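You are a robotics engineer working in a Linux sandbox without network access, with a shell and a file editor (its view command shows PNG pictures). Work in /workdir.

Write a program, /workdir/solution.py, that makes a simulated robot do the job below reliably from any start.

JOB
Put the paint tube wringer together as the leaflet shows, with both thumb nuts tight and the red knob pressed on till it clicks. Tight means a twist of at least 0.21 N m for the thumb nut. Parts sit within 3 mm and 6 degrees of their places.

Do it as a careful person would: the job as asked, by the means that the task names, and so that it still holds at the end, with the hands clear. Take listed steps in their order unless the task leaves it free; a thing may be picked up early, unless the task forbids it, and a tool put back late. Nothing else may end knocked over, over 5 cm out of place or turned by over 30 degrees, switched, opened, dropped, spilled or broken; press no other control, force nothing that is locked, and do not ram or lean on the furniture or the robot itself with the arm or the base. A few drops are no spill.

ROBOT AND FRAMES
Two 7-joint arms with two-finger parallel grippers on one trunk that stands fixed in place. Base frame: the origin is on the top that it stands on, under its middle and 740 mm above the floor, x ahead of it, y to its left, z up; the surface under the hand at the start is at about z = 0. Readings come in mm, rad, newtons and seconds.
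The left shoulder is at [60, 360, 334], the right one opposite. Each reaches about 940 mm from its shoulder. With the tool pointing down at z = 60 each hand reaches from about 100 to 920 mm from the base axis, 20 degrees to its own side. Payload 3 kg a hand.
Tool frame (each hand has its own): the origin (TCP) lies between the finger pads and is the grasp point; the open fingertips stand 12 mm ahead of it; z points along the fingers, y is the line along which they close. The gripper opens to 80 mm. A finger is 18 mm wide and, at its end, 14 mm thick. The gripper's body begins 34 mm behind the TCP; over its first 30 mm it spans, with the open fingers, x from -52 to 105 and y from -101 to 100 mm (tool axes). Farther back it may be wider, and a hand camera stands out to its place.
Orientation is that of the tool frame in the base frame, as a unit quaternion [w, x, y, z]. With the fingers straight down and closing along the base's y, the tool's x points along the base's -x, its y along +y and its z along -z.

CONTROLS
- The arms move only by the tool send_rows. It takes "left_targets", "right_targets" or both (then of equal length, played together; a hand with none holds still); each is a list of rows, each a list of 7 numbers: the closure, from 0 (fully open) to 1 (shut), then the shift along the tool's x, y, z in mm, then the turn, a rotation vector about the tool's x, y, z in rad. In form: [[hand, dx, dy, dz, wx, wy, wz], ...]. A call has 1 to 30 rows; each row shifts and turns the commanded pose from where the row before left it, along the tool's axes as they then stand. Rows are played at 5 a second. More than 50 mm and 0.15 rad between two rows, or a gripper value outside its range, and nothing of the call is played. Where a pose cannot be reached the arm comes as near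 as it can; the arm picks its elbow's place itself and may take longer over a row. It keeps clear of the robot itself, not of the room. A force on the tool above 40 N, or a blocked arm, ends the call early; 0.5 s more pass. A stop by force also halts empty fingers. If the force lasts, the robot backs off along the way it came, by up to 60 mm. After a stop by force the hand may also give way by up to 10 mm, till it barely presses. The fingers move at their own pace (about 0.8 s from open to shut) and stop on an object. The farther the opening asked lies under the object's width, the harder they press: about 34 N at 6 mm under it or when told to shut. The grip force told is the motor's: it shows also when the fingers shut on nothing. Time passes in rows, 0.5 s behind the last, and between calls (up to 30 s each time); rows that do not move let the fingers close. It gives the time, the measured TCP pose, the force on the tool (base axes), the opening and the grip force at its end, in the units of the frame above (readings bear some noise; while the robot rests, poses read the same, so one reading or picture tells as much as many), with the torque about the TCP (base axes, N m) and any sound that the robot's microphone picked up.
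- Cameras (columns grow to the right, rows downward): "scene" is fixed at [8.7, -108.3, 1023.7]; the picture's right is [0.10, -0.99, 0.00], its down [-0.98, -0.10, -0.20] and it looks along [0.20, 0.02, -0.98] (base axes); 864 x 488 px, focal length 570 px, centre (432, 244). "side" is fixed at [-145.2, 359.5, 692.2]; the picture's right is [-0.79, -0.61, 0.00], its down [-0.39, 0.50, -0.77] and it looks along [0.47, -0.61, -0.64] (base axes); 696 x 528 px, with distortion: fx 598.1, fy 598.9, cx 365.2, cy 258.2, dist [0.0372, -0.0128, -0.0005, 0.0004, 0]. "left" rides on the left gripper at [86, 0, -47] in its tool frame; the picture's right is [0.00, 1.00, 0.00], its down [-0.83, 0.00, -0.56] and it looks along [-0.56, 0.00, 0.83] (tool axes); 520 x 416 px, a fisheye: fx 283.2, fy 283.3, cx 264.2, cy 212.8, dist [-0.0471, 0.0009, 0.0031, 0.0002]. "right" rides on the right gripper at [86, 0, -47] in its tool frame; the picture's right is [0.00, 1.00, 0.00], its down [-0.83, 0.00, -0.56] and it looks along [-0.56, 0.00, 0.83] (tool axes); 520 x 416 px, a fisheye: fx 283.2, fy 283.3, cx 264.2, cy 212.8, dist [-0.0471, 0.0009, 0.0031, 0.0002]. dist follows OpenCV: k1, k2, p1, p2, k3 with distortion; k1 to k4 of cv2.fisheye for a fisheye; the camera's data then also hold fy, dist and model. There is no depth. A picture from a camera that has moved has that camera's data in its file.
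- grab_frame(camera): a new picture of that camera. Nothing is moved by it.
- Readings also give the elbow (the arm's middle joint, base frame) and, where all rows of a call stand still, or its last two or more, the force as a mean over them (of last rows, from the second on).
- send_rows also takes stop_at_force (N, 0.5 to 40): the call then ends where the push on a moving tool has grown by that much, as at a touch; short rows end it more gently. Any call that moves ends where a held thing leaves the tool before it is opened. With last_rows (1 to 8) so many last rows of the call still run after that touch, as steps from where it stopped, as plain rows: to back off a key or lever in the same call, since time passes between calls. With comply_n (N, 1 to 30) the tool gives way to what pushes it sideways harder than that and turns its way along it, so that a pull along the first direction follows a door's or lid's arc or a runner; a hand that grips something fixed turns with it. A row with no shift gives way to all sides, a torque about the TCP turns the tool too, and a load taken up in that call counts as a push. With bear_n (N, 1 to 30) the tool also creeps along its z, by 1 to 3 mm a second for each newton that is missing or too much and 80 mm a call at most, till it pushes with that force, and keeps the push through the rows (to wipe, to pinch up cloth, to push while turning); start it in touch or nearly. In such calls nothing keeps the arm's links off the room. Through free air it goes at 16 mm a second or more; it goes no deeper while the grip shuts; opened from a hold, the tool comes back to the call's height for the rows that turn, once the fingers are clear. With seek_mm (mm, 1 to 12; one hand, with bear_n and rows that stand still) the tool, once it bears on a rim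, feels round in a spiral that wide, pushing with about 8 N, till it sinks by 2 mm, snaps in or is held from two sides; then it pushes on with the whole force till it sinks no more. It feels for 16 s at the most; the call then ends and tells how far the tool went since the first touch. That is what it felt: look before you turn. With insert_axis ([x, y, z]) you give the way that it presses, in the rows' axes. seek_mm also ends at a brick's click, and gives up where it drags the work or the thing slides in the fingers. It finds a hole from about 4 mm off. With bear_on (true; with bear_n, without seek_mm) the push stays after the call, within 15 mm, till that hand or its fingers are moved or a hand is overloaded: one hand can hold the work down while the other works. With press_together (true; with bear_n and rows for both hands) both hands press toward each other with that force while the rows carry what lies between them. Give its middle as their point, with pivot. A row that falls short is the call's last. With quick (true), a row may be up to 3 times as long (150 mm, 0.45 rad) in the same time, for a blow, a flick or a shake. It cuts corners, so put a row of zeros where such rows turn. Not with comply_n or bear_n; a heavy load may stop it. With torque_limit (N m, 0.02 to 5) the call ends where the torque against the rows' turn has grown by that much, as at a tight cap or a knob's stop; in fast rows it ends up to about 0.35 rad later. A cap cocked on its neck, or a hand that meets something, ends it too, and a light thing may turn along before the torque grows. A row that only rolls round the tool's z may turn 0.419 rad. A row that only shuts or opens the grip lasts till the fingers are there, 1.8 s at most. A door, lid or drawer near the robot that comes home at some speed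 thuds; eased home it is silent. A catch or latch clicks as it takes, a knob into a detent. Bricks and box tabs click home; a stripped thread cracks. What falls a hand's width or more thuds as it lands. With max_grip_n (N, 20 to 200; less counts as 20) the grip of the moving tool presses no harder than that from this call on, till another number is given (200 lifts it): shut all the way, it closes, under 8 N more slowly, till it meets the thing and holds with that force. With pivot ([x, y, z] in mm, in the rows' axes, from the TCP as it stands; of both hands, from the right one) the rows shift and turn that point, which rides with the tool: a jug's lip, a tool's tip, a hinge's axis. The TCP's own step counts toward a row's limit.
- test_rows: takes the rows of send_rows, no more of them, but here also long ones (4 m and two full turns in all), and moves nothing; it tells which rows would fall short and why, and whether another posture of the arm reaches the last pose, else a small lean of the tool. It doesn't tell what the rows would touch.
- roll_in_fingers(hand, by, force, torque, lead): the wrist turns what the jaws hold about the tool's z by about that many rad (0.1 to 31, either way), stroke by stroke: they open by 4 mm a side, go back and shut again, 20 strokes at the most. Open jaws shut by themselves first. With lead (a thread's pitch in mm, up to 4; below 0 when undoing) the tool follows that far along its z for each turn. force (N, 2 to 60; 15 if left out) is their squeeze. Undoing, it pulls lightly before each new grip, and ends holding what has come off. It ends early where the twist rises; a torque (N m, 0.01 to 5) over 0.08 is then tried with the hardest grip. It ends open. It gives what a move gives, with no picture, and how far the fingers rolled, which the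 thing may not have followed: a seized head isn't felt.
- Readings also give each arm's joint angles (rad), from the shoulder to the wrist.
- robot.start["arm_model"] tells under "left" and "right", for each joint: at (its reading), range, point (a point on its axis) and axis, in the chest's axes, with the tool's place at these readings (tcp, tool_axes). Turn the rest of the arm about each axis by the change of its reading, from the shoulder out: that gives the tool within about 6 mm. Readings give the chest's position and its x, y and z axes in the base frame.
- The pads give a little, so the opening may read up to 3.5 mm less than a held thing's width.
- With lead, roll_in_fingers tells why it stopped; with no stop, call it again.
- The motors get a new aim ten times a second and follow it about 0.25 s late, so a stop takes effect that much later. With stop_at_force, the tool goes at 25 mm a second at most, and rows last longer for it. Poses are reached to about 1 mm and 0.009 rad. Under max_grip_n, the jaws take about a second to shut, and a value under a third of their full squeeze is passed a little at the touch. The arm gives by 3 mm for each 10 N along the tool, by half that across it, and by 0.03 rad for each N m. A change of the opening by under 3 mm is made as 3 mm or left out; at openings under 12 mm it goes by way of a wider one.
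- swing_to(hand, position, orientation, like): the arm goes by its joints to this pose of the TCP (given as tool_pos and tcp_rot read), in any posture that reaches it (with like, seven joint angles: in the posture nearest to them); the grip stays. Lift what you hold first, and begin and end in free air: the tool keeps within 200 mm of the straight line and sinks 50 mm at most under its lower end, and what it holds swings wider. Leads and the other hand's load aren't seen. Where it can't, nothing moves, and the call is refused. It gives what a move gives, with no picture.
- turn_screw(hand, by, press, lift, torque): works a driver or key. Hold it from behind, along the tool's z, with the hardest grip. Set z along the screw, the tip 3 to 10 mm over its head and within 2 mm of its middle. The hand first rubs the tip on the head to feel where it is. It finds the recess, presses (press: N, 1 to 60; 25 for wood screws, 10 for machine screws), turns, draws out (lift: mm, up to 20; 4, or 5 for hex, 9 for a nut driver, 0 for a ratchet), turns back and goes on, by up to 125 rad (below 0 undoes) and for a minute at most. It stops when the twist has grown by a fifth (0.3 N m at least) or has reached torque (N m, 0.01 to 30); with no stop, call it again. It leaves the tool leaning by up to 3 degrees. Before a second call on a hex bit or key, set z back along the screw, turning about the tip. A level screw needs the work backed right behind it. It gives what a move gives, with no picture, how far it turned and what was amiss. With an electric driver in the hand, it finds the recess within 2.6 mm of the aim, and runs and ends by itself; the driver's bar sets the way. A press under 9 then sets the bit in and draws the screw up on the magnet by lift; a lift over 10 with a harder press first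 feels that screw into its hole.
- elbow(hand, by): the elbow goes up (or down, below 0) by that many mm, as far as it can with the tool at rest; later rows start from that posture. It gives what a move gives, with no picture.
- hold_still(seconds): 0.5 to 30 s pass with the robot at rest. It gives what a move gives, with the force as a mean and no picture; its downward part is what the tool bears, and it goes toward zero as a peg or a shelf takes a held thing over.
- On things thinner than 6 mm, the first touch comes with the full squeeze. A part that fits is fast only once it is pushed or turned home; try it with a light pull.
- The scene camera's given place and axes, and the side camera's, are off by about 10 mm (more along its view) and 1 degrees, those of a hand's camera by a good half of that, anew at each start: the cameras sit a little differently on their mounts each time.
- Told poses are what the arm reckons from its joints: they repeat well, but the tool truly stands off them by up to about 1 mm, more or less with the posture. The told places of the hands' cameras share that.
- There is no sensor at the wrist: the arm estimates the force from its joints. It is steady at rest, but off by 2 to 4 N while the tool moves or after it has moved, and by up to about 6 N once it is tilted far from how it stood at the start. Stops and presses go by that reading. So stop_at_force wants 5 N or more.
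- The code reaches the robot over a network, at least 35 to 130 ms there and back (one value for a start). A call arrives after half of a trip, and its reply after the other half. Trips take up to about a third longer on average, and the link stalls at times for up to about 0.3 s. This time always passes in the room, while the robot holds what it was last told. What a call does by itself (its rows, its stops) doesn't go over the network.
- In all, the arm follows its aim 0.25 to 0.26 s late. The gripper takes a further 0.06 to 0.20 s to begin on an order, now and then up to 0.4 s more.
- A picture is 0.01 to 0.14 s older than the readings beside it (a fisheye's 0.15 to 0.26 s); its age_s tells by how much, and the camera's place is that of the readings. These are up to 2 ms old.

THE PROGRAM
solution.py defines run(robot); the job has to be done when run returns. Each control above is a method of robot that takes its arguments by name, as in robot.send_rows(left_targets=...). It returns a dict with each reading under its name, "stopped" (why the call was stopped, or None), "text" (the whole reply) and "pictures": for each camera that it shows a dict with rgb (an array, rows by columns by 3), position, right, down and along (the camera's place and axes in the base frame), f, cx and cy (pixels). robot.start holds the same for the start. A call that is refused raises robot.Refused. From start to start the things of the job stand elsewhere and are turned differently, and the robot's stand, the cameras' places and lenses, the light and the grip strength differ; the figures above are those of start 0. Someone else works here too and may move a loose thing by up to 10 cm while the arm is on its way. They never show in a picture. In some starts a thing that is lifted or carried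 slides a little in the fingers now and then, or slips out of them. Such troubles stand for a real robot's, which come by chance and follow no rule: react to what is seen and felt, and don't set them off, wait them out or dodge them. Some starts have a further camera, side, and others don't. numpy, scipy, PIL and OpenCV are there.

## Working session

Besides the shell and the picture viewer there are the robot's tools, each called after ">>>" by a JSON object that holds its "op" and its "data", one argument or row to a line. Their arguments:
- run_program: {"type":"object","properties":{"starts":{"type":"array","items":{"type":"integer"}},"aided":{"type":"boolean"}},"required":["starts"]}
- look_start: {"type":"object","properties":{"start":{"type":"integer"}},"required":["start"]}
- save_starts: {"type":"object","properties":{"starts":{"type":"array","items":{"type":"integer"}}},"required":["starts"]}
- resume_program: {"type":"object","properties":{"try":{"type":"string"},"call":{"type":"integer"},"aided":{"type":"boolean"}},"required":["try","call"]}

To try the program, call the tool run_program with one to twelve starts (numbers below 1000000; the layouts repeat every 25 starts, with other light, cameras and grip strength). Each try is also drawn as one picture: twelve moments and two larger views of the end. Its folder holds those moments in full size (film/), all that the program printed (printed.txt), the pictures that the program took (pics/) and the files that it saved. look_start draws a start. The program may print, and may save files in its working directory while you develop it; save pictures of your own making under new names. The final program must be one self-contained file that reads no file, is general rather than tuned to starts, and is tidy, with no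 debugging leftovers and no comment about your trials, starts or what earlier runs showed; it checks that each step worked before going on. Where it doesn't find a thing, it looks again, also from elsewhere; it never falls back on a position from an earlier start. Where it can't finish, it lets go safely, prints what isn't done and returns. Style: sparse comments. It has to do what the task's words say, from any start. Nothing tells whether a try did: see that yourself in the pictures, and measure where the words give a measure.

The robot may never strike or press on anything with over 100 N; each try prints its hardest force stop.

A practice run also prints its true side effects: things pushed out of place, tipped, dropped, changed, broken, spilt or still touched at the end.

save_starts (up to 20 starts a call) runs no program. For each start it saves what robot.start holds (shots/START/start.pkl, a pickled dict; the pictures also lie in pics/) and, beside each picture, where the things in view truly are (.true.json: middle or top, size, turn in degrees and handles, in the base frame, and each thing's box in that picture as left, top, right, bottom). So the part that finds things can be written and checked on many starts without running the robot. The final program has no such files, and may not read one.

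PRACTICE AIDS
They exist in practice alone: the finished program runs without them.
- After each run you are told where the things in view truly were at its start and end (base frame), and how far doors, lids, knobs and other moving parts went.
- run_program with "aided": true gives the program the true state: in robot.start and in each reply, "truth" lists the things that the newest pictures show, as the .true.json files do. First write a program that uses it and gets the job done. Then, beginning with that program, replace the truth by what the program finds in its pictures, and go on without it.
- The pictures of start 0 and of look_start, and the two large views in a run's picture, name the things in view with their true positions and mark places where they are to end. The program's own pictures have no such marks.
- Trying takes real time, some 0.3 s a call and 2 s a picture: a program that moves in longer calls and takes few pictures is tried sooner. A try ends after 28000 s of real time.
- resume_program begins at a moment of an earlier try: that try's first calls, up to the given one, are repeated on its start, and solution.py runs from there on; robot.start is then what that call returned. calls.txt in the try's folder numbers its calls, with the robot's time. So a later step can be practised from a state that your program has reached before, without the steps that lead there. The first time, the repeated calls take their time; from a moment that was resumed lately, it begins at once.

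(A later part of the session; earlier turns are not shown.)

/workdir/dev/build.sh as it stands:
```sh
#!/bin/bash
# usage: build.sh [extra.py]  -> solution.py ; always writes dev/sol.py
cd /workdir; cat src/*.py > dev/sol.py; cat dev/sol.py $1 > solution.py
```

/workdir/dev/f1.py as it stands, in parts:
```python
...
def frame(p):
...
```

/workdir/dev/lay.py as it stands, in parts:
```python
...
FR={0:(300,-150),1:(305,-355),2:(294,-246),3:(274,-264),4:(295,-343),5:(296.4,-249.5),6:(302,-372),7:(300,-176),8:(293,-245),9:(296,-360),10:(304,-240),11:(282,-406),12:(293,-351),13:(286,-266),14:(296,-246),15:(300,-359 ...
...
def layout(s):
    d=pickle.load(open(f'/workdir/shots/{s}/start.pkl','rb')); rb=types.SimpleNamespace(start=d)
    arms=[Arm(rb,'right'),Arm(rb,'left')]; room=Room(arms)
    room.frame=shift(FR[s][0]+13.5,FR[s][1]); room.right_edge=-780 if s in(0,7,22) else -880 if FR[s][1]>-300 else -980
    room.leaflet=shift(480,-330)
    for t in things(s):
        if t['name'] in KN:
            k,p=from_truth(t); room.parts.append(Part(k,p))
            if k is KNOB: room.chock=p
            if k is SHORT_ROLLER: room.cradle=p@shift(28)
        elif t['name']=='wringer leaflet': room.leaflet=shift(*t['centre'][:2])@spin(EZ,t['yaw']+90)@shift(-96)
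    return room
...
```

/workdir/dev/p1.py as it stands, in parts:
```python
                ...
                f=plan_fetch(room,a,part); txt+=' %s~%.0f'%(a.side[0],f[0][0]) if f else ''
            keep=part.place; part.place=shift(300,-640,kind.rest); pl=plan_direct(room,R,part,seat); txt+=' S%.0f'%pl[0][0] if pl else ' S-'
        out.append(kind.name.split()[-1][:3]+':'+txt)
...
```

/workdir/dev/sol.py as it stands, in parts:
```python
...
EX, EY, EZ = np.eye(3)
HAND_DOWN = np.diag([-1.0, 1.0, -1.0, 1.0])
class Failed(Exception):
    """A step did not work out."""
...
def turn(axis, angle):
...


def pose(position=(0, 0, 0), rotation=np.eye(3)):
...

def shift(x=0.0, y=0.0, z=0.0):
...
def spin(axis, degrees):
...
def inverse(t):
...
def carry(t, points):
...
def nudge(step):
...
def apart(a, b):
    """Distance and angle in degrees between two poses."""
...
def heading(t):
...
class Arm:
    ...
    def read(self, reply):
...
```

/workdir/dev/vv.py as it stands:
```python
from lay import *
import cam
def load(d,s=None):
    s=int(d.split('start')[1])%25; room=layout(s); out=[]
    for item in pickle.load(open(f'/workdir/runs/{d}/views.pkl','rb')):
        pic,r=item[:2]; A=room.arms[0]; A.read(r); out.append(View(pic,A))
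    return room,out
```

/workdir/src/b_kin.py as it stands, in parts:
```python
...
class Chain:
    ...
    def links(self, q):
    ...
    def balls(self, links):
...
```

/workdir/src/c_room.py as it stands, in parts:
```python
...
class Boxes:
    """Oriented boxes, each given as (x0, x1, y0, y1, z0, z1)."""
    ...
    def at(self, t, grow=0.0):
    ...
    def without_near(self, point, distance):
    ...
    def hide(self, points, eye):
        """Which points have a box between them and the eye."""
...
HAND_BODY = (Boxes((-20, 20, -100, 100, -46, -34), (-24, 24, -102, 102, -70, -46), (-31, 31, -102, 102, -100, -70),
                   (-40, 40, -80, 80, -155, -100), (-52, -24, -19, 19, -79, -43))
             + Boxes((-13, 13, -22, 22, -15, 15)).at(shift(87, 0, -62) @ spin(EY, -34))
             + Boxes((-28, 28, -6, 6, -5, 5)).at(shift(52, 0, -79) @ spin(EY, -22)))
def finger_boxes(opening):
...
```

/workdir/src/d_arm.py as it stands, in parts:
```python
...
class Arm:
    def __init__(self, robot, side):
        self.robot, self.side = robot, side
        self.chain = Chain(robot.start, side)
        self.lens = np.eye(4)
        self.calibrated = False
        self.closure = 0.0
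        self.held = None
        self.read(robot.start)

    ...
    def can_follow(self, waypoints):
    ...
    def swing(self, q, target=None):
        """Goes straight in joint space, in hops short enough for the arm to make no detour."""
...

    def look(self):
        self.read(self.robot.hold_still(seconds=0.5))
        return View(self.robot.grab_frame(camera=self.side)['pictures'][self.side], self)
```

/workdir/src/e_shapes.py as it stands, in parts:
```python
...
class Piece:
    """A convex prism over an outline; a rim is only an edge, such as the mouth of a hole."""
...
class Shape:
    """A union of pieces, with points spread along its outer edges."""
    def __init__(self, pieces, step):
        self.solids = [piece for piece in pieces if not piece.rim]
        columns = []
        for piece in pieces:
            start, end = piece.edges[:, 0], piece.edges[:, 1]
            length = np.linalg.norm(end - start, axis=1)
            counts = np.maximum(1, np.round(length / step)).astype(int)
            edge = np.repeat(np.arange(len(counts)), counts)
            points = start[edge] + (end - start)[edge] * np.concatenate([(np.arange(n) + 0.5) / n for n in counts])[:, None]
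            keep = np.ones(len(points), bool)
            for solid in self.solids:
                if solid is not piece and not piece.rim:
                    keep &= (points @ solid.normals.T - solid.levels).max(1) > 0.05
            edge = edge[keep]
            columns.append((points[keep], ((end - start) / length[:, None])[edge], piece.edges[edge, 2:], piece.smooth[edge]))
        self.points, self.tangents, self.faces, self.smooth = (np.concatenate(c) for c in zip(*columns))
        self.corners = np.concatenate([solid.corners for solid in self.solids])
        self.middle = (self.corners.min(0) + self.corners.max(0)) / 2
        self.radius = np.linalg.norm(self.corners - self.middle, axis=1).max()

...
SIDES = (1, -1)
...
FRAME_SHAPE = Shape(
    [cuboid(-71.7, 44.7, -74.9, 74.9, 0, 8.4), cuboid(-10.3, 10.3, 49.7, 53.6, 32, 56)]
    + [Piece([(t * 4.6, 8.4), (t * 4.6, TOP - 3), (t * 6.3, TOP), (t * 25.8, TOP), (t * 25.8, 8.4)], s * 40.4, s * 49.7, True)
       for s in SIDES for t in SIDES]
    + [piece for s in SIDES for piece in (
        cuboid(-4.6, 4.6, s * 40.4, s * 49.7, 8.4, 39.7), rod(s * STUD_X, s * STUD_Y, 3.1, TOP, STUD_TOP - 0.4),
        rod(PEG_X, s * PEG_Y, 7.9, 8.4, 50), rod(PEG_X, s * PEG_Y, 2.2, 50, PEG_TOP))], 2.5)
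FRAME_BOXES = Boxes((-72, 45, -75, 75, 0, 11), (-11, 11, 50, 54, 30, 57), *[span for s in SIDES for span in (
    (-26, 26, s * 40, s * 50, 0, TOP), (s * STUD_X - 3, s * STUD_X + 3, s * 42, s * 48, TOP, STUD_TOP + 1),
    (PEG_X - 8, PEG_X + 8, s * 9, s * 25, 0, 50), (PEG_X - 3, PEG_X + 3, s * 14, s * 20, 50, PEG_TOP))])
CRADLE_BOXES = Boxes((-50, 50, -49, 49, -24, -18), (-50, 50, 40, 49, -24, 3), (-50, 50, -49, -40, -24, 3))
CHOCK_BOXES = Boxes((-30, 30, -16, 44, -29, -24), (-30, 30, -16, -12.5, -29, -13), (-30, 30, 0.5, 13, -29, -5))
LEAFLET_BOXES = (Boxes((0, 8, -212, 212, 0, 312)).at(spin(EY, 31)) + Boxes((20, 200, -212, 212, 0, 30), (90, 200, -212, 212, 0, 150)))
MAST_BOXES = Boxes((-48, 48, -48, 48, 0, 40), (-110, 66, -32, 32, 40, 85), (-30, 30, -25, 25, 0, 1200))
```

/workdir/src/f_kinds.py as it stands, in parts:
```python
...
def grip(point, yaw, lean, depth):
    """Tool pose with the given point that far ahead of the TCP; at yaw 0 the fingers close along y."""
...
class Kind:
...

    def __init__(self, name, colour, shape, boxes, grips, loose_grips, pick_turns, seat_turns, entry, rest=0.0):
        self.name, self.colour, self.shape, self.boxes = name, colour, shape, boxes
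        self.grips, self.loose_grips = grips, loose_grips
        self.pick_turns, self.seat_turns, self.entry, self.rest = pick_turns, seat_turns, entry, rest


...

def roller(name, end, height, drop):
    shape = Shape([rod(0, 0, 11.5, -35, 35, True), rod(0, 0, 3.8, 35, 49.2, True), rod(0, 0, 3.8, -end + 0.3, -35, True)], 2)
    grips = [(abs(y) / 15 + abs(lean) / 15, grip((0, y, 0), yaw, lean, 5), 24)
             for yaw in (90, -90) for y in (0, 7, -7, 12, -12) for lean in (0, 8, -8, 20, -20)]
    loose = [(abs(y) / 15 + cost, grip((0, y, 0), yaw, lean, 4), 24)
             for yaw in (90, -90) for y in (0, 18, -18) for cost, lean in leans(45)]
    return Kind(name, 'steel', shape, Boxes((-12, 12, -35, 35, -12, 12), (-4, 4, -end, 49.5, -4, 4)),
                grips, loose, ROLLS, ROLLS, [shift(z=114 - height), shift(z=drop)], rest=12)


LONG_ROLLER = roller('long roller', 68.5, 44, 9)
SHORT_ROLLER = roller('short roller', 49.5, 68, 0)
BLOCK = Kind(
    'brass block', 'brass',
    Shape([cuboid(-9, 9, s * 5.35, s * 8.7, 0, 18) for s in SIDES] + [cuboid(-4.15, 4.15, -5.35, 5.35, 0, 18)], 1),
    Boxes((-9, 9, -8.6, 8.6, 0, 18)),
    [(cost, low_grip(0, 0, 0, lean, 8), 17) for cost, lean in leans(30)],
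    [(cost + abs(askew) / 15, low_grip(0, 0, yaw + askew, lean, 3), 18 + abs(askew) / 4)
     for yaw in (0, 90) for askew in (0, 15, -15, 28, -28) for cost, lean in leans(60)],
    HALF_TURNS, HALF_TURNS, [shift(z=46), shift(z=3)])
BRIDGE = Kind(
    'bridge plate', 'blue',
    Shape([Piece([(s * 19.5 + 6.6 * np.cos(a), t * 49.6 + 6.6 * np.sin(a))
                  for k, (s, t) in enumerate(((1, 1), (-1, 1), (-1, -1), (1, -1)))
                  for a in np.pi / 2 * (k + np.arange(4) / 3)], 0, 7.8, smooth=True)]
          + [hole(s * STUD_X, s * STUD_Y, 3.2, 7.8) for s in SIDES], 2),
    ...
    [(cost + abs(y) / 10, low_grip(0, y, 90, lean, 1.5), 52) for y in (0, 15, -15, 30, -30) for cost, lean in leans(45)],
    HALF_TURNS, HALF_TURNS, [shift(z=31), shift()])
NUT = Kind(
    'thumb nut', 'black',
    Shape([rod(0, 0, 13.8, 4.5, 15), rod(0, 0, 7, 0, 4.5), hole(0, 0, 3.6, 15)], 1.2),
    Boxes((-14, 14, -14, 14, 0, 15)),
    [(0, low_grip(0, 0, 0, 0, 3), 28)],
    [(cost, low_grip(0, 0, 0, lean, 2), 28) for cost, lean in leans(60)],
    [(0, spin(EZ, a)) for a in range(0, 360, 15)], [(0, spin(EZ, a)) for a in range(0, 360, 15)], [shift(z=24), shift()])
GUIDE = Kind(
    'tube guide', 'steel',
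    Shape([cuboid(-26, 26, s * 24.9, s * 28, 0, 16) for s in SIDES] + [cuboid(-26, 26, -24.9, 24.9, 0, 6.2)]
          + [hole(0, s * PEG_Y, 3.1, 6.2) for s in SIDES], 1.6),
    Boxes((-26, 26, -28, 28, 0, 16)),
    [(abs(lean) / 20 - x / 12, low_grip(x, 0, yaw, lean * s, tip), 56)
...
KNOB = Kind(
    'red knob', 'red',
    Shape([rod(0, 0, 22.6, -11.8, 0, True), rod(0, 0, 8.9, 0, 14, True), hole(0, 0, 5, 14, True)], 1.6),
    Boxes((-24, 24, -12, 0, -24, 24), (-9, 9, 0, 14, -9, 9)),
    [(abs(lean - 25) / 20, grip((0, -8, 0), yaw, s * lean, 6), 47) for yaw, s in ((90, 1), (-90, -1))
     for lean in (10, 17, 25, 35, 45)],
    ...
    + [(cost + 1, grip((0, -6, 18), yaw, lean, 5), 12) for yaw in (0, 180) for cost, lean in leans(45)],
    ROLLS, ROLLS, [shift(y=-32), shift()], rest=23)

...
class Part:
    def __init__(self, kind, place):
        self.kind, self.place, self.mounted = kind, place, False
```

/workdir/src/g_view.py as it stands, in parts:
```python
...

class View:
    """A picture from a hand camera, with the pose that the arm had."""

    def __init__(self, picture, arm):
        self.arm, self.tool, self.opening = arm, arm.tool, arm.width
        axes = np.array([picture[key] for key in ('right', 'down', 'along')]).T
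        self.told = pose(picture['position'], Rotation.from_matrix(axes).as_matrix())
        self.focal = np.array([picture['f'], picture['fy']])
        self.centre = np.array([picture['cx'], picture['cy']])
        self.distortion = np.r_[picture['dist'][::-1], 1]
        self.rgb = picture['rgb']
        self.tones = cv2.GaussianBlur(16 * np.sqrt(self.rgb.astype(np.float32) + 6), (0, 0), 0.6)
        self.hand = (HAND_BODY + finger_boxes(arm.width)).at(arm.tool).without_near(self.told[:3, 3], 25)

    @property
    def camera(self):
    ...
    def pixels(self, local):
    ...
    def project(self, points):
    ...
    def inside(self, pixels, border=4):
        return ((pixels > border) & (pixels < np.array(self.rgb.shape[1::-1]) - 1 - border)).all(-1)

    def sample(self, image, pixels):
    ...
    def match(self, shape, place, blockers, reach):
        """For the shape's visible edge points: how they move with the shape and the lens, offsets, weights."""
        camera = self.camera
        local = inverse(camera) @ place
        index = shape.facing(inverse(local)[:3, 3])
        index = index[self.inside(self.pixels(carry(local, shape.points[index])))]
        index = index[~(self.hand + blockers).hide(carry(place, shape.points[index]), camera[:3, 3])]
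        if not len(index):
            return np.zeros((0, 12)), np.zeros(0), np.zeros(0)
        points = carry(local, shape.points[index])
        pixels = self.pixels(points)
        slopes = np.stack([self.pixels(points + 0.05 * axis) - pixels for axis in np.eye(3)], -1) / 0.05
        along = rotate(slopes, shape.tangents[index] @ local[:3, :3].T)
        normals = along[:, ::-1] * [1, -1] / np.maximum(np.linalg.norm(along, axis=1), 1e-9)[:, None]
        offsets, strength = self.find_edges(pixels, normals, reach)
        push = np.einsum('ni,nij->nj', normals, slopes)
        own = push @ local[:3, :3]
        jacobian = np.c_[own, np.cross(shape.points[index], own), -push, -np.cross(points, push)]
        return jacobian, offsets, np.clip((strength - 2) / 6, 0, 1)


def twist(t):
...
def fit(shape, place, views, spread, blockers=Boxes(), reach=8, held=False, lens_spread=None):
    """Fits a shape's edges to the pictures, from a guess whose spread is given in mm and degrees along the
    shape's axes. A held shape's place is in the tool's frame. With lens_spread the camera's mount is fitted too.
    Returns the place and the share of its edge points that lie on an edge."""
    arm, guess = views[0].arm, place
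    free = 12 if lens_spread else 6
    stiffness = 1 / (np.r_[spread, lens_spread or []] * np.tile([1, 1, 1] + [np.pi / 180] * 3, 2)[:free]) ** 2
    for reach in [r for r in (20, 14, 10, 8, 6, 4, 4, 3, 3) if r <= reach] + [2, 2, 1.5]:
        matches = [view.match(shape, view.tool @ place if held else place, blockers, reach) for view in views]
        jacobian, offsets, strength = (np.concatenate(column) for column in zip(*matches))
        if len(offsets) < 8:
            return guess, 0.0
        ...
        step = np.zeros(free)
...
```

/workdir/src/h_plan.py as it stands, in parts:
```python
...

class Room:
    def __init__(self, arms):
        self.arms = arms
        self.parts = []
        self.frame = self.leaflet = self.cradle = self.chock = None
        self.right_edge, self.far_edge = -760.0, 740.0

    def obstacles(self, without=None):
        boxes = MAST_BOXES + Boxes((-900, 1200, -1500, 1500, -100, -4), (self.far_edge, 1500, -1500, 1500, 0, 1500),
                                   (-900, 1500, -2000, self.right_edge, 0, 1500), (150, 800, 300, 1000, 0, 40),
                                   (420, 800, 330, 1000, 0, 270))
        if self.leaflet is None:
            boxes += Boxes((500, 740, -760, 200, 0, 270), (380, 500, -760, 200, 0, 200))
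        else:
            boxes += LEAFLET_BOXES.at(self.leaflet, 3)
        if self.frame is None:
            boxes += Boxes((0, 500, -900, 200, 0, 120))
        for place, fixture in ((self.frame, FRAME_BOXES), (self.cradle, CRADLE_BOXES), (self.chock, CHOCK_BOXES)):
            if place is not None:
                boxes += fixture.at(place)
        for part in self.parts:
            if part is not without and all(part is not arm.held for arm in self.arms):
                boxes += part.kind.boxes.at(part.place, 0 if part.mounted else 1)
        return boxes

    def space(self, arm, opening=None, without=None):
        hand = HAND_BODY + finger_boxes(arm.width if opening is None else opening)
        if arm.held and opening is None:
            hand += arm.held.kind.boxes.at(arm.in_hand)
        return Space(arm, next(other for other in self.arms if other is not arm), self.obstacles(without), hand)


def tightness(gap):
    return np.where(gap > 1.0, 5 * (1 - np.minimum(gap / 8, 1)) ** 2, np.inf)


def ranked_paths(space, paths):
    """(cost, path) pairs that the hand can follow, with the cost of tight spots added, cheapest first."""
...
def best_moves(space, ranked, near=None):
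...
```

View /workdir/out/a.png

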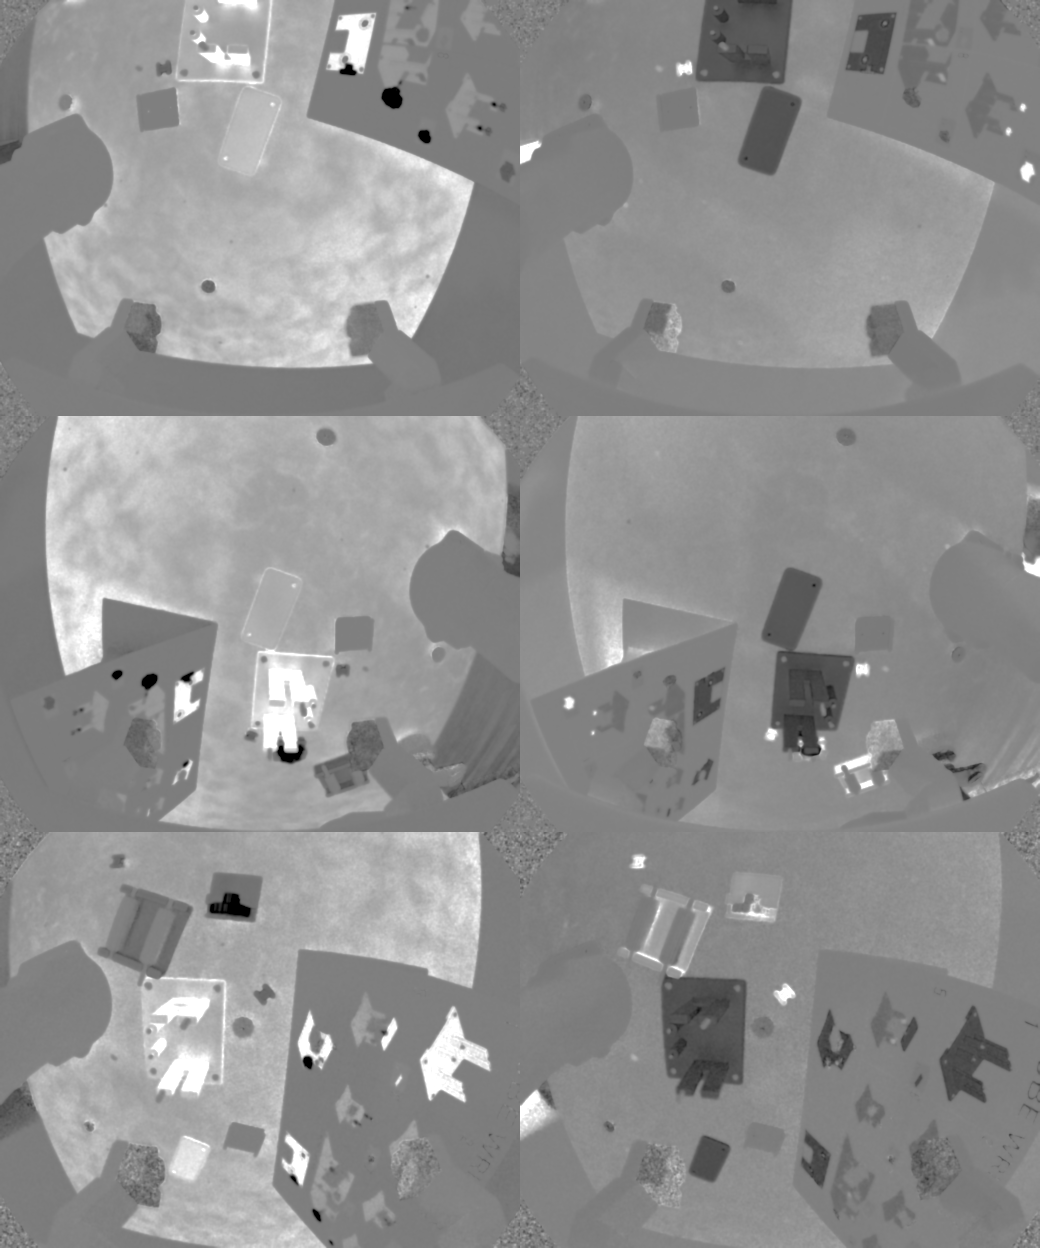

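```bash
cd /workdir; python3 - <<'EOF'
s=open('src/g_view.py').read()
s=s.replace('''class View:
''','''COLOURS = {'table': (0.17, 9, -0.06, 0.55), 'blue': (0.1, 9, -9, -0.17), 'red': (-9, -0.7, -9, 9),
           'brass': (-0.55, 0.35, 0.6, 9), 'grey': (-0.17, 0.17, -0.25, 0.17)}


class View:
''')
s=s.replace('''        self.hand = (HAND_BODY + finger_boxes(arm.width)).at(arm.tool).without_near(self.told[:3, 3], 25)
''','''        logs = np.log(cv2.GaussianBlur(self.rgb.astype(np.float32), (0, 0), 0.8) + 3)
        self.chroma = logs[..., 1:2] - logs[..., ::2]
        self.chroma -= np.median(self.chroma[-10:, 150:-150], (0, 1))  # the gripper's body is white
        self.hand = (HAND_BODY + finger_boxes(arm.width)).at(arm.tool).without_near(self.told[:3, 3], 25)
        if arm.held:
            self.load = arm.held.kind.boxes.at(arm.tool @ arm.in_hand, 1.5)
        else:
            self.load = Boxes()
''')
s=s.replace('''        return ((pixels > border) & (pixels < np.array(self.rgb.shape[1::-1]) - 1 - border)).all(-1)
''','''        size = np.array(self.rgb.shape[1::-1]) - 1
        return (((pixels > border) & (pixels < size - border)).all(-1)
                & (np.linalg.norm(pixels - size / 2, axis=-1) < 0.53 * size[0]))

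    def sees(self, points, blockers):
        seen = self.inside(self.project(points))
        seen[seen] = ~(self.hand + blockers).hide(points[seen], self.camera[:3, 3])
        return seen

    def colour(self, name, pixels):
        """How surely each pixel has the named colour, told by its ratios green to red and green to blue."""
        chroma, limits = self.sample(self.chroma, pixels), np.reshape(COLOURS[name], (2, 2))
        return np.clip(0.5 + np.minimum(chroma - limits[:, 0], limits[:, 1] - chroma).min(-1) / 0.1, 0, 1)
''')
s=s.replace('''        index = index[self.inside(self.pixels(carry(local, shape.points[index])))]
        index = index[~(self.hand + blockers).hide(carry(place, shape.points[index]), camera[:3, 3])]
''','''        index = index[self.sees(carry(place, shape.points[index]), blockers)]
''')
s=s.replace('''        camera = self.camera
        local = inverse(camera) @ place
''','''        local = inverse(self.camera) @ place
''')
s=s.replace("view.match(shape, view.tool @ place if held else place, blockers, reach) for view in views]",
"view.match(shape, view.tool @ place, blockers, reach) if held\n                   else view.match(shape, place, blockers + view.load, reach) for view in views]")
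open('src/g_view.py','w').write(s)

s=open('src/e_shapes.py').read()
s=s.replace('''        self.middle = (self.corners''','''        self.cores = np.concatenate([0.4 * solid.corners.mean(0) + 0.6 * solid.corners[::len(solid.corners) // 8][:8]
                                     for solid in self.solids])
        self.middle = (self.corners''')
open('src/e_shapes.py','w').write(s)
s=open('src/f_kinds.py').read()
s=s.replace("'steel'","'grey'").replace("'black'","'grey'")
s=s.replace("entry, rest=0.0):","entry, rests=(np.eye(4),)):").replace("self.entry, self.rest = pick_turns, seat_turns, entry, rest","self.entry, self.rests = pick_turns, seat_turns, entry, rests")
s=s.replace("rest=12)","[shift(z=24), shift(z=12)])").replace("rest=23)","[shift(z=29)])")
open('src/f_kinds.py','w').write(s)
EOF
sed -i 's/kind.rest)/0)@kind.rests[0]/' dev/p1.py
cat > src/g_wfind.py <<'EOF'
# ---------------------------------------------------------------- finding things

CELL = 2.0
RESTING = (15, 15, 0.7, 0.3, 0.3, 20)


class Chart:
    """The pictures laid out on a level plane over a part of the table."""

    def __init__(self, views, blockers, span, height):
        self.views, self.corner = views, np.array(span[::2], float)
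        x, y = np.meshgrid(np.arange(span[0], span[1], CELL), np.arange(span[2], span[3], CELL))
        points = np.stack([x, y, np.full_like(x, height)], -1)
        self.pixels, self.weights = [], []
        for view in views:
            coarse = points[::4, ::4]
            seen = view.sees(coarse.reshape(-1, 3), blockers + view.load).reshape(coarse.shape[:2])
            seen = cv2.erode(seen.astype(np.uint8), np.ones((3, 3))).repeat(4, 0).repeat(4, 1)[:len(x), :x.shape[1]]
            rays = view.camera[:3, 3] - points
            self.pixels.append(view.project(points))
            self.weights.append(seen * (rays[..., 2] / (rays ** 2).sum(-1)) ** 3)
        total = np.sum(self.weights, 0)
        self.seen = total > 0
        self.weights = np.array(self.weights) / np.maximum(total, 1e-30)

    def layers(self, colour):
        return np.array([view.colour(colour, pixels) for view, pixels in zip(self.views, self.pixels)])

    def blend(self, colour):
        return (self.layers(colour) * self.weights).sum(0).astype(np.float32)

    def bare(self):
        return ((self.layers('table') > 0.5) & (self.weights > 0)).any(0)

    def search(self, image, outlines, yaws, least, count):
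        """Best matches of an outline that is filled in the image and clear around: (score, pose)."""
        size = int(max(np.linalg.norm(outline, axis=1).max() for outline in outlines) / CELL) + 5
        scores = []
        for yaw in yaws:
            fill = np.zeros((2 * size + 1,) * 2, np.float32)
            for outline in outlines:
                corners = outline @ turn(EZ, np.radians(yaw))[:2, :2].T / CELL + size
                cv2.fillConvexPoly(fill, cv2.convexHull(np.round(16 * corners).astype(np.int32)), 1, shift=4)
            around = cv2.dilate(fill, np.ones((7, 7))) - fill
            scores.append(cv2.filter2D(image, -1, fill / fill.sum() - around / around.sum(), borderType=cv2.BORDER_CONSTANT))
        best, which, found = np.max(scores, 0), np.argmax(scores, 0), []
        while len(found) < count and best.max() > least:
            row, column = np.unravel_index(best.argmax(), best.shape)
            found.append(shift(*(self.corner + CELL * np.array([column, row]))) @ spin(EZ, yaws[which[row, column]]))
            cv2.circle(best, (int(column), int(row)), max(6, size // 2), 0, -1)
        return found


def agreement(shape, colour, place, views, blockers):
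    """The share of the shape's visible body that shows its colour, or None where it is out of sight."""
    shares, points = [], carry(place, shape.cores)
    for view in views:
        seen = view.sees(points, blockers)
        shares.extend(view.colour(colour, view.project(points)[None])[0][seen])
    return float(np.mean(shares)) if len(shares) > 0.3 * len(points) else None


def judge(shape, colour, place, views, blockers, spread, reach):
    """Fits a shape and tells how well edges and colour bear it out, from 0 to 1."""
    place, edges = fit(shape, place, views, spread, blockers, reach)
    return place, np.sqrt(edges * (agreement(shape, colour, place, views, blockers) or 0.0))


def detect(shape, colour, rest, views, blockers, span, count):
    """Places where a thing of this shape and colour may rest, as (score, place), the likeliest first."""
    chart = Chart(views, blockers, span, carry(rest, shape.middle)[2])
    outlines = [carry(rest, solid.corners)[:, :2] for solid in shape.solids]
    found = []
    for guess in chart.search(chart.blend(colour), outlines, range(0, 360, 15), 0.25, count):
        middle = carry(guess @ rest, shape.middle)
        near = sorted((view for view in views if view.sees(middle[None], blockers + view.load)[0]),
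                      key=lambda view: np.linalg.norm(view.camera[:3, 3] - middle))[:3]
        if near:
            reach = min(20, max(4, 1700 / np.linalg.norm(near[0].camera[:3, 3] - middle)))
            centre = shift(*middle)
            tries = [judge(shape, colour, centre @ spin(EZ, yaw) @ inverse(centre) @ guess @ rest, near, blockers, RESTING, reach)
                     for yaw in range(0, 360, 45 if shape.radius < 20 else 90)]
            found.append(max(tries, key=lambda result: result[1])[::-1])
    return sorted(found, key=lambda result: -result[0])


EOF
cat > dev/v2.py <<'EOF'
from vv import *
import time,sys
for d in sys.argv[1:]:
    room,views=load(d); truth=room.parts; span=(-80,640,-1000,200); R=room.arms[0]
    foot=Boxes((-100,115,-440,-280,0,100),(0,120,-420,-300,0,330))
    t=time.time(); f=detect(FRAME_SHAPE,'blue',np.eye(4),views,foot,span,2); print([(round(s,2),p[:3,3],heading(p)) for s,p in f],time.time()-t)
    fr=f[0][1]
    for k in range(2): fr,e=fit(FRAME_SHAPE,fr,views,RESTING,foot,8,lens_spread=[4,4,4,.6,.6,.6]); print(fr[:3,3],e,twist(R.lens)*[1,1,1,57,57,57])
    bl=foot+FRAME_BOXES.at(fr)+LEAFLET_BOXES.at(room.leaflet)
    for kind in (LONG_ROLLER,SHORT_ROLLER,BLOCK,BRIDGE,NUT,GUIDE,KNOB):
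        t=time.time(); f=detect(kind.shape,kind.colour,kind.rests[0],views,bl,span,5); o=[]
        for s,p in f:
            q=min([x for x in truth if x.kind is kind],key=lambda x:apart(x.place,p)[0]); e=apart(q.place,p)
            o.append('%.2f:'%s+('(%.1f %.0f)'%e if e[0]<15 else 'X%s'%p[:2,3].round()))
        print(kind.name,*o,'%.1fs'%(time.time()-t))
EOF
dev/build.sh; cd dev; OMP_NUM_THREADS=1 python3 v2.py 008_start7 008_start21
```

```text
[(np.float64(0.56), array([ 303.33, -157.81,   -0.37]), np.float64(-0.07328397292244233)), (np.float64(0.38), array([ 3.56, 22.07,  0.04]), np.float64(0.7014431898281381))] 1.280855417251587
[ 307.97 -153.99   -0.67] 0.35641256803385035 [ 1.9   0.85 -5.05  0.43  0.1   0.37]
[ 309.59 -150.59   -0.84] 0.7190192713161608 [  5.35  -1.95 -10.29   0.28   0.14   0.01]
long roller 0.78:X[-70. 159.] 0.70:(2.0 1) 0.66:X[127.  47.] 0.53:X[ -68. -568.] 0.44:X[ -67. -652.] 1.1s
short roller 0.76:X[-70. 159.] 0.73:(1.8 1) 0.72:X[176.  70.] 0.68:X[-71. 126.] 0.57:X[ -70. -550.] 1.0s
brass block 0.86:(1.9 179) 0.76:(1.1 1) 0.51:X[123.  93.] 0.46:X[90. 75.] 0.45:X[138. 100.] 1.9s
bridge plate 0.96:(1.7 0) 0.65:X[-30.  73.] 0.64:X[-30.  40.] 0.50:X[ 0. 70.] 0.50:X[-54.  54.] 1.0s
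thumb nut 0.63:X[136.  29.] 0.59:X[163. 101.] 0.59:X[189.  57.] 0.59:X[106.  79.] 0.58:X[37. -2.] 1.6s
tube guide 0.77:(1.4 0) 0.37:X[ 27. -16.] 0.34:X[ -57. -807.] 0.17:X[ 615. -976.] 0.00:X[ -52. -974.] 1.0s
red knob 0.86:(3.1 0) 0.54:X[268. -37.] 0.53:(12.0 69) 0.43:(10.1 126) 1.0s
[(np.float64(0.48), array([-32.57,  22.6 ,   0.02]), np.float64(89.08463142944507)), (np.float64(0.45), array([ 268.24, -402.94,   -0.5 ]), np.float64(-1.175605974910009))] 1.1884901523590088
[-24.85  22.75   0.28] 0.35028389535770366 [ 4.69 -0.6   6.08 -0.76 -0.12 -0.66]
[-35.4   26.57   0.3 ] 0.317056096225075 [ 0.2   4.8   4.76  0.02  1.11 -0.22]
long roller 0.59:X[ -66. -602.] 0.53:X[ 395. -312.] 0.45:X[  33. -271.] 0.39:X[ 403. -656.] 0.36:X[ 21. -23.] 1.0s
short roller 0.59:X[ -66. -602.] 0.56:X[ 395. -312.] 0.44:X[ 393. -457.] 0.43:X[ 403. -651.] 0.33:X[  6. -30.] 1.1s
brass block 0.47:(5.6 2) 0.44:(11.2 3) 1.1s
bridge plate 0.54:(10.3 1) 0.54:X[ 243. -439.] 0.46:X[ 245. -349.] 0.30:X[ 260. -618.] 0.29:X[ 220. -669.] 1.3s
thumb nut 0.52:X[  63. -271.] 0.50:X[ -89. -586.] 0.47:X[ -82. -597.] 0.23:X[ -53. -586.] 0.16:X[ 620. -172.] 1.3s
tube guide 0.45:(10.4 179) 0.40:X[ -66. -601.] 0.40:X[ 363. -575.] 0.34:X[ -67. -583.] 0.27:X[621. -76.] 1.5s
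red knob 0.62:(2.6 15) 0.48:(14.4 177) 0.35:X[ 286. -236.] 1.0s
```

```bash
cd /workdir/dev; cat > v3.py <<'EOF'
from vv import *
import time
room=layout(5); R=room.arms[0]; views=[]
CAM=pose([86,0,-47],np.array([[0,1,0],[-0.8266,0,-0.5628],[-0.5628,0,0.8266]]).T)
for i in range(12):
    c=pickle.load(open(f'/workdir/runs/004_start5/frame{i}.pkl','rb'))[0]
    R.tool=pose(c['position'],np.array([c['right'],c['down'],c['along']]).T)@inverse(CAM); views.append(View(c,R))
print([(v.tool[:3,3].round().tolist(),round(heading(v.tool@HAND_DOWN))) for v in views])
fr=shift(309.9,-249.6)
for k in range(3): fr,e=fit(FRAME_SHAPE,fr,views,RESTING,reach=8,lens_spread=[4,4,6,.6,.6,.6])
L0=R.lens.copy(); print(fr[:3,3],heading(fr),e,twist(L0)*[1,1,1,57,57,57])
rnd=np.random.default_rng(0); vs=views[:4]; told=[v.told.copy() for v in vs]
for k in range(12):
    E=nudge(rnd.normal(size=6)*[4,4,7,.01,.01,.01])
    for v,t in zip(vs,told): v.told=t@L0@inverse(E)
    R.lens=np.eye(4); f=shift(*rnd.normal(size=2)*5)@fr@spin(EZ,rnd.normal()*1.5); es=[]; t0=time.time()
    for reach in (20,14,8,8):
        f,e=fit(FRAME_SHAPE,f,vs,RESTING,reach=reach,lens_spread=[4,4,6,.6,.6,.6]); es.append(e)
    print(twist(E)[:3],np.array(es),twist(inverse(E)@R.lens)*[1,1,1,57,57,57],twist(inverse(fr)@f)[:3],'%.1fs'%(time.time()-t0))
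EOF
OMP_NUM_THREADS=1 python3 v3.py
```

```text
[([270.0, -282.0, 239.0], 0), ([275.0, -266.0, 216.0], 0), ([301.0, -257.0, 175.0], 0), ([278.0, -235.0, 177.0], -45), ([294.0, -229.0, 165.0], -90), ([294.0, -197.0, 152.0], -90), ([285.0, -248.0, 199.0], 5), ([294.0, -271.0, 201.0], 68), ([294.0, -271.0, 201.0], 68), ([313.0, -273.0, 165.0], 135), ([310.0, -257.0, 199.0], 170), ([295.0, -220.0, 162.0], 90)]
[ 309.89 -249.56    0.09] -0.23126316248457962 0.7253121137619019 [-0.04  2.75  4.28 -0.19 -0.04  0.05]
[ 0.5  -0.53  4.48] [0.72 0.72 0.71 0.72] [-0.48 -0.18 -0.53 -0.06  0.13  0.2 ] [0.02 0.38 0.58] 1.1s
[-5.06 -2.49  0.29] [0.72 0.72 0.72 0.72] [ 0.52  0.42 -0.61  0.12 -0.16  0.68] [-0.05  0.39  0.61] 1.1s
[ 1.65  4.17 -0.9 ] [0.72 0.72 0.72 0.71] [-0.68 -0.48 -0.51 -0.14  0.19  0.11] [0.06 0.4  0.59] 1.2s
[-3.69 -1.83  1.54] [0.72 0.72 0.72 0.72] [ 0.02  0.1  -0.56  0.02 -0.01  0.42] [-0.    0.38  0.6 ] 1.1s
[-2.62 -0.52  5.49] [0.71 0.72 0.71 0.71] [-0.96 -0.52 -0.51 -0.16  0.27 -0.07] [0.09 0.39 0.62] 1.1s
[-1.26  5.83 13.72] [0.72 0.72 0.72 0.72] [ 0.33 -0.32 -1.3  -0.2  -0.04  0.4 ] [0.22 0.5  1.39] 1.0s
[-5.15  1.58  3.01] [0.4  0.36 0.4  0.41] [ 2.03  8.65  5.97 -0.17  0.56  0.28] [11.15 -4.46  0.71] 1.1s
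[-1.98  1.32 -1.81] [0.71 0.72 0.72 0.72] [ 0.06 -0.27 -0.89 -0.13  0.01  0.31] [0.13 0.42 0.96] 1.1s
[ 4.02 -2.47 12.75] [0.71 0.71 0.71 0.71] [-0.83 -0.09 -0.29 -0.    0.21  0.08] [-0.05  0.33  0.33] 1.1s
[-2.53 -1.51 -7.64] [0.71 0.71 0.71 0.71] [-0.2   0.08 -0.27  0.05  0.03  0.31] [-0.05  0.29  0.28] 1.1s
[-1.15  6.3  -3.03] [0.72 0.71 0.71 0.71] [-0.59 -0.24 -0.22 -0.03  0.15  0.13] [-0.03  0.31  0.26] 1.1s
[-5.61  2.01  6.93] [0.71 0.72 0.71 0.72] [-0.47 -0.21 -0.55 -0.08  0.14  0.15] [0.06 0.39 0.62] 1.2s
```

```bash
cd /workdir; python3 - <<'EOF'
s=open('src/f_kinds.py').read()
s=s.replace("[shift(z=114 - height), shift(z=drop)]","[shift(0, -aside, 116 - height), shift(0, -aside, 100 - height), shift(0, -aside, drop)]")
s=s.replace("def roller(name, end, height, drop):","def roller(name, end, height, drop, aside):")
s=s.replace("68.5, 44, 9)","68.5, 44, 9, 1.5)").replace("49.5, 68, 0)","49.5, 68, 0, 0)")
s=s.replace("[shift(z=46), shift(z=3)]","[shift(z=46), shift(z=23), shift(z=3)]")
s=s.replace("[shift(z=31), shift()]","[shift(z=36), shift(z=23), shift()]").replace("[shift(z=24), shift()]","[shift(z=30), shift(z=15), shift()]")
s=s.replace("[shift(y=-32), shift()]","[shift(y=-36), shift(y=-22), shift()]")
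s=s.replace('''        self.kind, self.place, self.mounted = kind, place, False
''','''        self.kind, self.place, self.mounted, self.holder = kind, place, False, None
''')
open('src/f_kinds.py','w').write(s)

s=open('src/e_shapes.py').read()
s=s.replace("FRAME_BOXES = Boxes((-72, 45, -75, 75, 0, 11),","FRAME_BOXES = Boxes((-72, 45, -75, 75, 0, 8.5), *[(x - 4, x + 4, s * 60, s * 68, 8, 10.5) for x in (-62.4, 33.8) for s in SIDES],\n                   ")
s=s.replace("MAST_BOXES = ","FOOT_BOXES = Boxes((-156, 8, -96, 96, 0, 16), (-135, 0, -68, 68, 0, 100), (0, 66, -45, 45, 0, 140), (-55, 45, -62, 62, 0, 140))\nLEAFLET_SHAPE = Shape([Piece([(0, 0), (193, 0), (160, 265)], -210, 210, True)], 8)\nMAST_BOXES = ")
open('src/e_shapes.py','w').write(s)

s=open('src/g_view.py').read()
s=s.replace("def __init__(self, picture, arm):","def __init__(self, picture, arm, other):")
s=s.replace('''        self.hand = (HAND_BODY + finger_boxes(arm.width)).at(arm.tool).without_near(self.told[:3, 3], 25)
''','''        self.hand = ((HAND_BODY + finger_boxes(arm.width)).at(arm.tool) + HAND_BODY.at(other.tool)
                     + arm.links() + other.links()).without_near(self.told[:3, 3], 20)
''').replace("self.hand","self.robot")
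open('src/g_view.py','w').write(s)

s=open('src/d_arm.py').read()
a=s.index("    def look(self):")
s=s[:a]+'''    def links(self):
        upper = self.chain.ball_link > 0
        return Boxes(poses=pose(self.chain.balls(self.chain.links(self.q))[upper]),
                     halves=np.outer(self.chain.ball_radius[upper], [0.85] * 3))


'''
open('src/d_arm.py','w').write(s)

s=open('src/h_plan.py').read()
a=s.index("class Room:"); b=s.index("    def space(")
s=s[:a]+'''class Room:
    def __init__(self, arms):
        self.arms = arms
        self.parts = []
        self.frame = self.leaflet = self.cradle = self.chock = None
        self.span = (-80.0, 740.0, -760.0, 200.0)

    def other(self, arm):
        return next(other for other in self.arms if other is not arm)

    def things(self, without=None, frame=True):
        """Boxes round all that stands on the table."""
        boxes = MAST_BOXES + FOOT_BOXES.at(pose(self.arms[0].chain.foot)) + FOOT_BOXES.at(pose(self.arms[1].chain.foot))
        for place, fixture in ((self.frame if frame else None, FRAME_BOXES), (self.leaflet, LEAFLET_BOXES),
                               (self.cradle, CRADLE_BOXES), (self.chock, CHOCK_BOXES)):
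            if place is not None:
                boxes += fixture.at(place)
        for part in self.parts:
            if part is not without and all(part is not arm.held for arm in self.arms):
                boxes += part.kind.boxes.at(part.place, 0 if part.mounted else 0.5)
        return boxes

    def obstacles(self, without=None):
        """The things, the table, and all that has not been looked at."""
        _, far, right, left = self.span
        boxes = self.things(without) + Boxes(
            (-900, 1500, -2000, 1500, -100, -3), (far, 1500, -2000, 1500, 0, 1500), (-900, 1500, -2000, right, 0, 1500),
            (150, far, left, 1500, 0, 50), (380, far, left, 1500, 0, 270))
        if self.leaflet is None:
            boxes += Boxes((500, far, right, left, 0, 270), (380, 500, right, left, 0, 200))
        if not self.parts:
            boxes += Boxes((0, 500, right, left, 0, 115 if self.frame is None else 60))
        return boxes

'''+s[b:]
s=s.replace("next(other for other in self.arms if other is not arm), self.obstacles","self.other(arm), self.obstacles")
open('src/h_plan.py','w').write(s)
s=open('dev/lay.py').read()
s=s.replace("room.right_edge=-780 if s in(0,7,22) else -880 if FR[s][1]>-300 else -980","room.span=(-80,740,-780 if s in(0,7,22) else -880 if FR[s][1]>-300 else -980,200)")
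open('dev/lay.py','w').write(s)
s=open('dev/vv.py').read()
s=s.replace("A=room.arms[0]; A.read(r); out.append(View(pic,A))","A,B=room.arms[::1 if len(item)<4 or item[3]=='right' else -1]; A.read(r); B.read(r); out.append(View(pic,A,B))")
open('dev/vv.py','w').write(s)
EOF
cat > src/i_survey.py <<'EOF'
# ---------------------------------------------------------------- getting about and looking round

LENS_SPREAD = [4, 4, 6, 0.6, 0.6, 0.6]
SURE = 0.6


class Scout:
    def __init__(self, robot):
        self.robot = robot
        self.right, self.left = Arm(robot, 'right'), Arm(robot, 'left')
        self.room = Room([self.right, self.left])
        self.random = np.random.default_rng(0)

    def look(self, arm):
        reply = self.robot.hold_still(seconds=0.5)
        for each in self.room.arms:
            each.read(reply)
        return View(self.robot.grab_frame(camera=arm.side)['pictures'][arm.side], arm, self.room.other(arm))

    def travel(self, arm, moves):
        """Takes the arm to the start of one of the moves, in a posture from which it can go through with it."""
        space = self.room.space(arm)
        for move in moves[:4]:
            tried = []
            for q in move.postures:
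                if len(tried) == 3 or any(np.abs(q - other).max() < 0.5 for other in tried):
                    continue
                tried.append(q)
                route = space.route(arm.q, q, self.random)
                if route is None:
                    continue
                try:
                    for waypoint in route[:-1]:
                        arm.swing(waypoint)
                    arm.swing(q, move.path[0])
                except self.robot.Refused:
                    continue
                if len(move.path) == 1 or arm.can_follow(move.path[1:]):
                    return move
        raise Failed(f'the {arm.side} arm found no way')

    def go_to_any(self, arm, choices):
        space = self.room.space(arm)
        return self.travel(arm, best_moves(space, ranked_paths(space, [(cost, [tool]) for cost, tool in choices]), arm.q))

    def view_of(self, arm, point, yaw=None, distance=130):
        """Goes to see a point from above, with the hand turned by about this yaw if one is given."""
        blockers = self.room.things(frame=False).without_near(point, 25) + arm.links().without_near(arm.tool[:3, 3], 250)
        choices = []
        for turned, lean, further in product(range(-180, 180, 30), (0, 20, -20, 40), (0, 50)):
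            tool = grip(point, (yaw or 0) + turned, lean, distance + further)
            if not blockers.hide(point[None], carry(tool, (86, 0, -47)))[0]:
                choices.append((abs(lean) / 15 + further / 25 + (0 if yaw is None else abs(turned) / 15), tool))
        self.go_to_any(arm, choices)
        return self.look(arm)

    def park(self, arm):
        side = 1 if arm is self.left else -1
        if apart(arm.tool, arm.parked)[0] > 5:
            self.go_to_any(arm, [(abs(bearing - 40) / 20 + abs(yaw) / 90, pose(arm.chain.foot) @ spin(EZ, side * bearing)
                                  @ grip((330, 0, 420), yaw, 0, 0)) for bearing in (40, 20, 0) for yaw in (0, 45, -45)])
            arm.parked = arm.tool

    def sweep(self, stations):
        views = []
        for bearing, radius, yaw in stations:
            try:
                self.go_to_any(self.right, [
                    (cost, pose(self.right.chain.foot) @ spin(EZ, bearing + offset) @ grip((radius, 0, height), yaw, -12, 0))
                    for cost, offset, height in ((0, 0, 305), (2, 0, 340), (4, -0.2 * bearing, 340))])
                views.append(self.look(self.right))
            except Failed as trouble:
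                print('no view from there:', trouble)
        return views

    def survey(self):
        room = self.room
        self.left.move(shift(z=max(0, 390 - self.left.tool[2, 3])) @ self.left.tool)
        self.park(self.left)
        views = self.sweep([(-50, 300, -90), (0, 300, -90), (50, 300, -90), (50, 300, 90), (0, 300, 90), (-50, 300, 90)])
        self.find_table(views)
        found = detect(FRAME_SHAPE, 'blue', np.eye(4), views, room.things(), room.span, 2)
        if not found or found[0][0] < 0.3:
            raise Failed('the frame was not found')
        room.frame = found[0][1]
        self.find_leaflet(views)
        views += self.calibrate(self.right)
        self.find_leaflet(views)
        for kind in (LONG_ROLLER, SHORT_ROLLER, KNOB, BRIDGE, GUIDE, BLOCK, BLOCK, NUT, NUT):
            self.find_part(kind, views)

    def find_table(self, views):
        chart = Chart(views, Boxes(), (-200, 900, -1200, self.room.span[3]), 0)
        bare = cv2.morphologyEx(chart.bare().astype(np.uint8), cv2.MORPH_OPEN, np.ones((15, 15)))
        xs, ys = (chart.corner[axis] + CELL * np.flatnonzero(bare.sum(axis) * CELL > 100) for axis in (0, 1))
        if not len(xs) or not len(ys):
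            raise Failed('the table was not found')
        self.room.span = (xs[0] + 15, xs[-1] - 10, ys[0] + 10, self.room.span[3])

    def find_leaflet(self, views):
        room = self.room
        chart = Chart(views, Boxes(), (room.frame[0, 3], room.span[1], room.span[2], room.span[3] + 200), 0)
        covered = (chart.seen & ~chart.bare()).astype(np.float32)
        strip = np.array([(0, -210), (60, -210), (60, 210), (0, 210)])
        found = chart.search(covered, [strip], range(-30, 31, 2), 0.2, 1)
        if found:
            room.leaflet = found[0]

    def calibrate(self, arm):
        """Fits the frame's place and the way the arm's camera sits on its mount."""
        room = self.room
        views = [self.view_of(arm, carry(room.frame, (-10, 0, 55)), yaw) for yaw in (90, 0, -90, 180)]
        blockers, results = room.things(frame=False), []
        for attempt in range(8):
            arm.lens = nudge(self.random.normal(size=6) * [3, 3, 5, 0, 0, 0] * (attempt > 0))
            place = room.frame @ shift(*self.random.normal(size=2) * 4 * (attempt > 0))
            for reach in (20, 10, 6):
                place, share = fit(FRAME_SHAPE, place, views, RESTING, blockers, reach, lens_spread=LENS_SPREAD)
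            results.append((share, place, arm.lens))
            if share > 0.62:
                break
        share, place, arm.lens = max(results, key=lambda result: result[0])
        print(f'{arm.side} camera fitted, share {share:.2f}', twist(arm.lens).round(3), place[:3, 3].round(1), round(heading(place), 2))
        if share < 0.45:
            raise Failed(f'the {arm.side} camera does not make out the frame')
        arm.calibrated = True
        if arm is self.right:
            room.frame = place
        return views

    def find_part(self, kind, views):
        room = self.room
        found = [result for rest in kind.rests[:1]
                 for result in detect(kind.shape, kind.colour, rest, views, room.things(), room.span, 4)]
        print(kind.name, [(round(float(score), 2), place[:2, 3].round().tolist()) for score, place in found])
        if found and found[0][0] > 0.4:
            room.parts.append(Part(kind, found[0][1]))
            self.note(room.parts[-1], found[0][1])

    def note(self, part, place):
        part.place = place
        if part.kind is LONG_ROLLER and place[2, 3] > 18:
            self.room.cradle = place @ shift(-28)
        if part.kind is KNOB and place[2, 3] > 26:
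            self.room.chock = place


EOF
sed -i 's/        self.closure = 0.0/        self.parked = np.eye(4)\n        self.closure = 0.0/' src/d_arm.py
cat > dev/v2.py <<'EOF'
from vv import *
import time,sys
for d in sys.argv[1:]:
    tr,views=load(d); S=Scout.__new__(Scout); S.room=room=Room(tr.arms); R=room.arms[0]
    S.find_table(views); print(room.span)
    f=detect(FRAME_SHAPE,'blue',np.eye(4),views,room.things(),room.span,2); print([(round(s,2),p[:3,3],heading(p)) for s,p in f])
    fr=f[0][1]
    for k in range(4): fr,e=fit(FRAME_SHAPE,fr,views,RESTING,room.things(),8,lens_spread=LENS_SPREAD)
    print(fr[:3,3],e,twist(R.lens)*[1,1,1,57,57,57]); room.frame=fr
    S.find_leaflet(views); print(room.leaflet[:2,3],heading(room.leaflet),tr.leaflet[:2,3],heading(tr.leaflet))
    for kind in (LONG_ROLLER, SHORT_ROLLER, KNOB, BRIDGE, GUIDE, BLOCK, BLOCK, NUT, NUT): S.find_part(kind,views)
    print([(p.kind.name[:8],'%.1f %.0f'%min(apart(q.place,p.place) for q in tr.parts if q.kind is p.kind)) for p in room.parts])
EOF
dev/build.sh; cd dev; OMP_NUM_THREADS=1 python3 v2.py 008_start7 008_start21
```

```text
Traceback (most recent call last):
  File "/workdir/dev/v2.py", line 1, in <module>
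    from vv import *
  File "/workdir/dev/vv.py", line 1, in <module>
    from lay import *
  File "/workdir/dev/lay.py", line 2, in <module>
    from sol import *
  File "/workdir/dev/sol.py", line 544, in <module>
    LEAFLET_SHAPE = Shape([Piece([(0, 0), (193, 0), (160, 265)], -210, 210, True)], 8)
  File "/workdir/dev/sol.py", line 505, in __init__
    self.cores = np.concatenate([0.4 * solid.corners.mean(0) + 0.6 * solid.corners[::len(solid.corners) // 8][:8]
                                                                     ~~~~~~~~~~~~~^^^^^^^^^^^^^^^^^^^^^^^^^^^
ValueError: slice step cannot be zero
```

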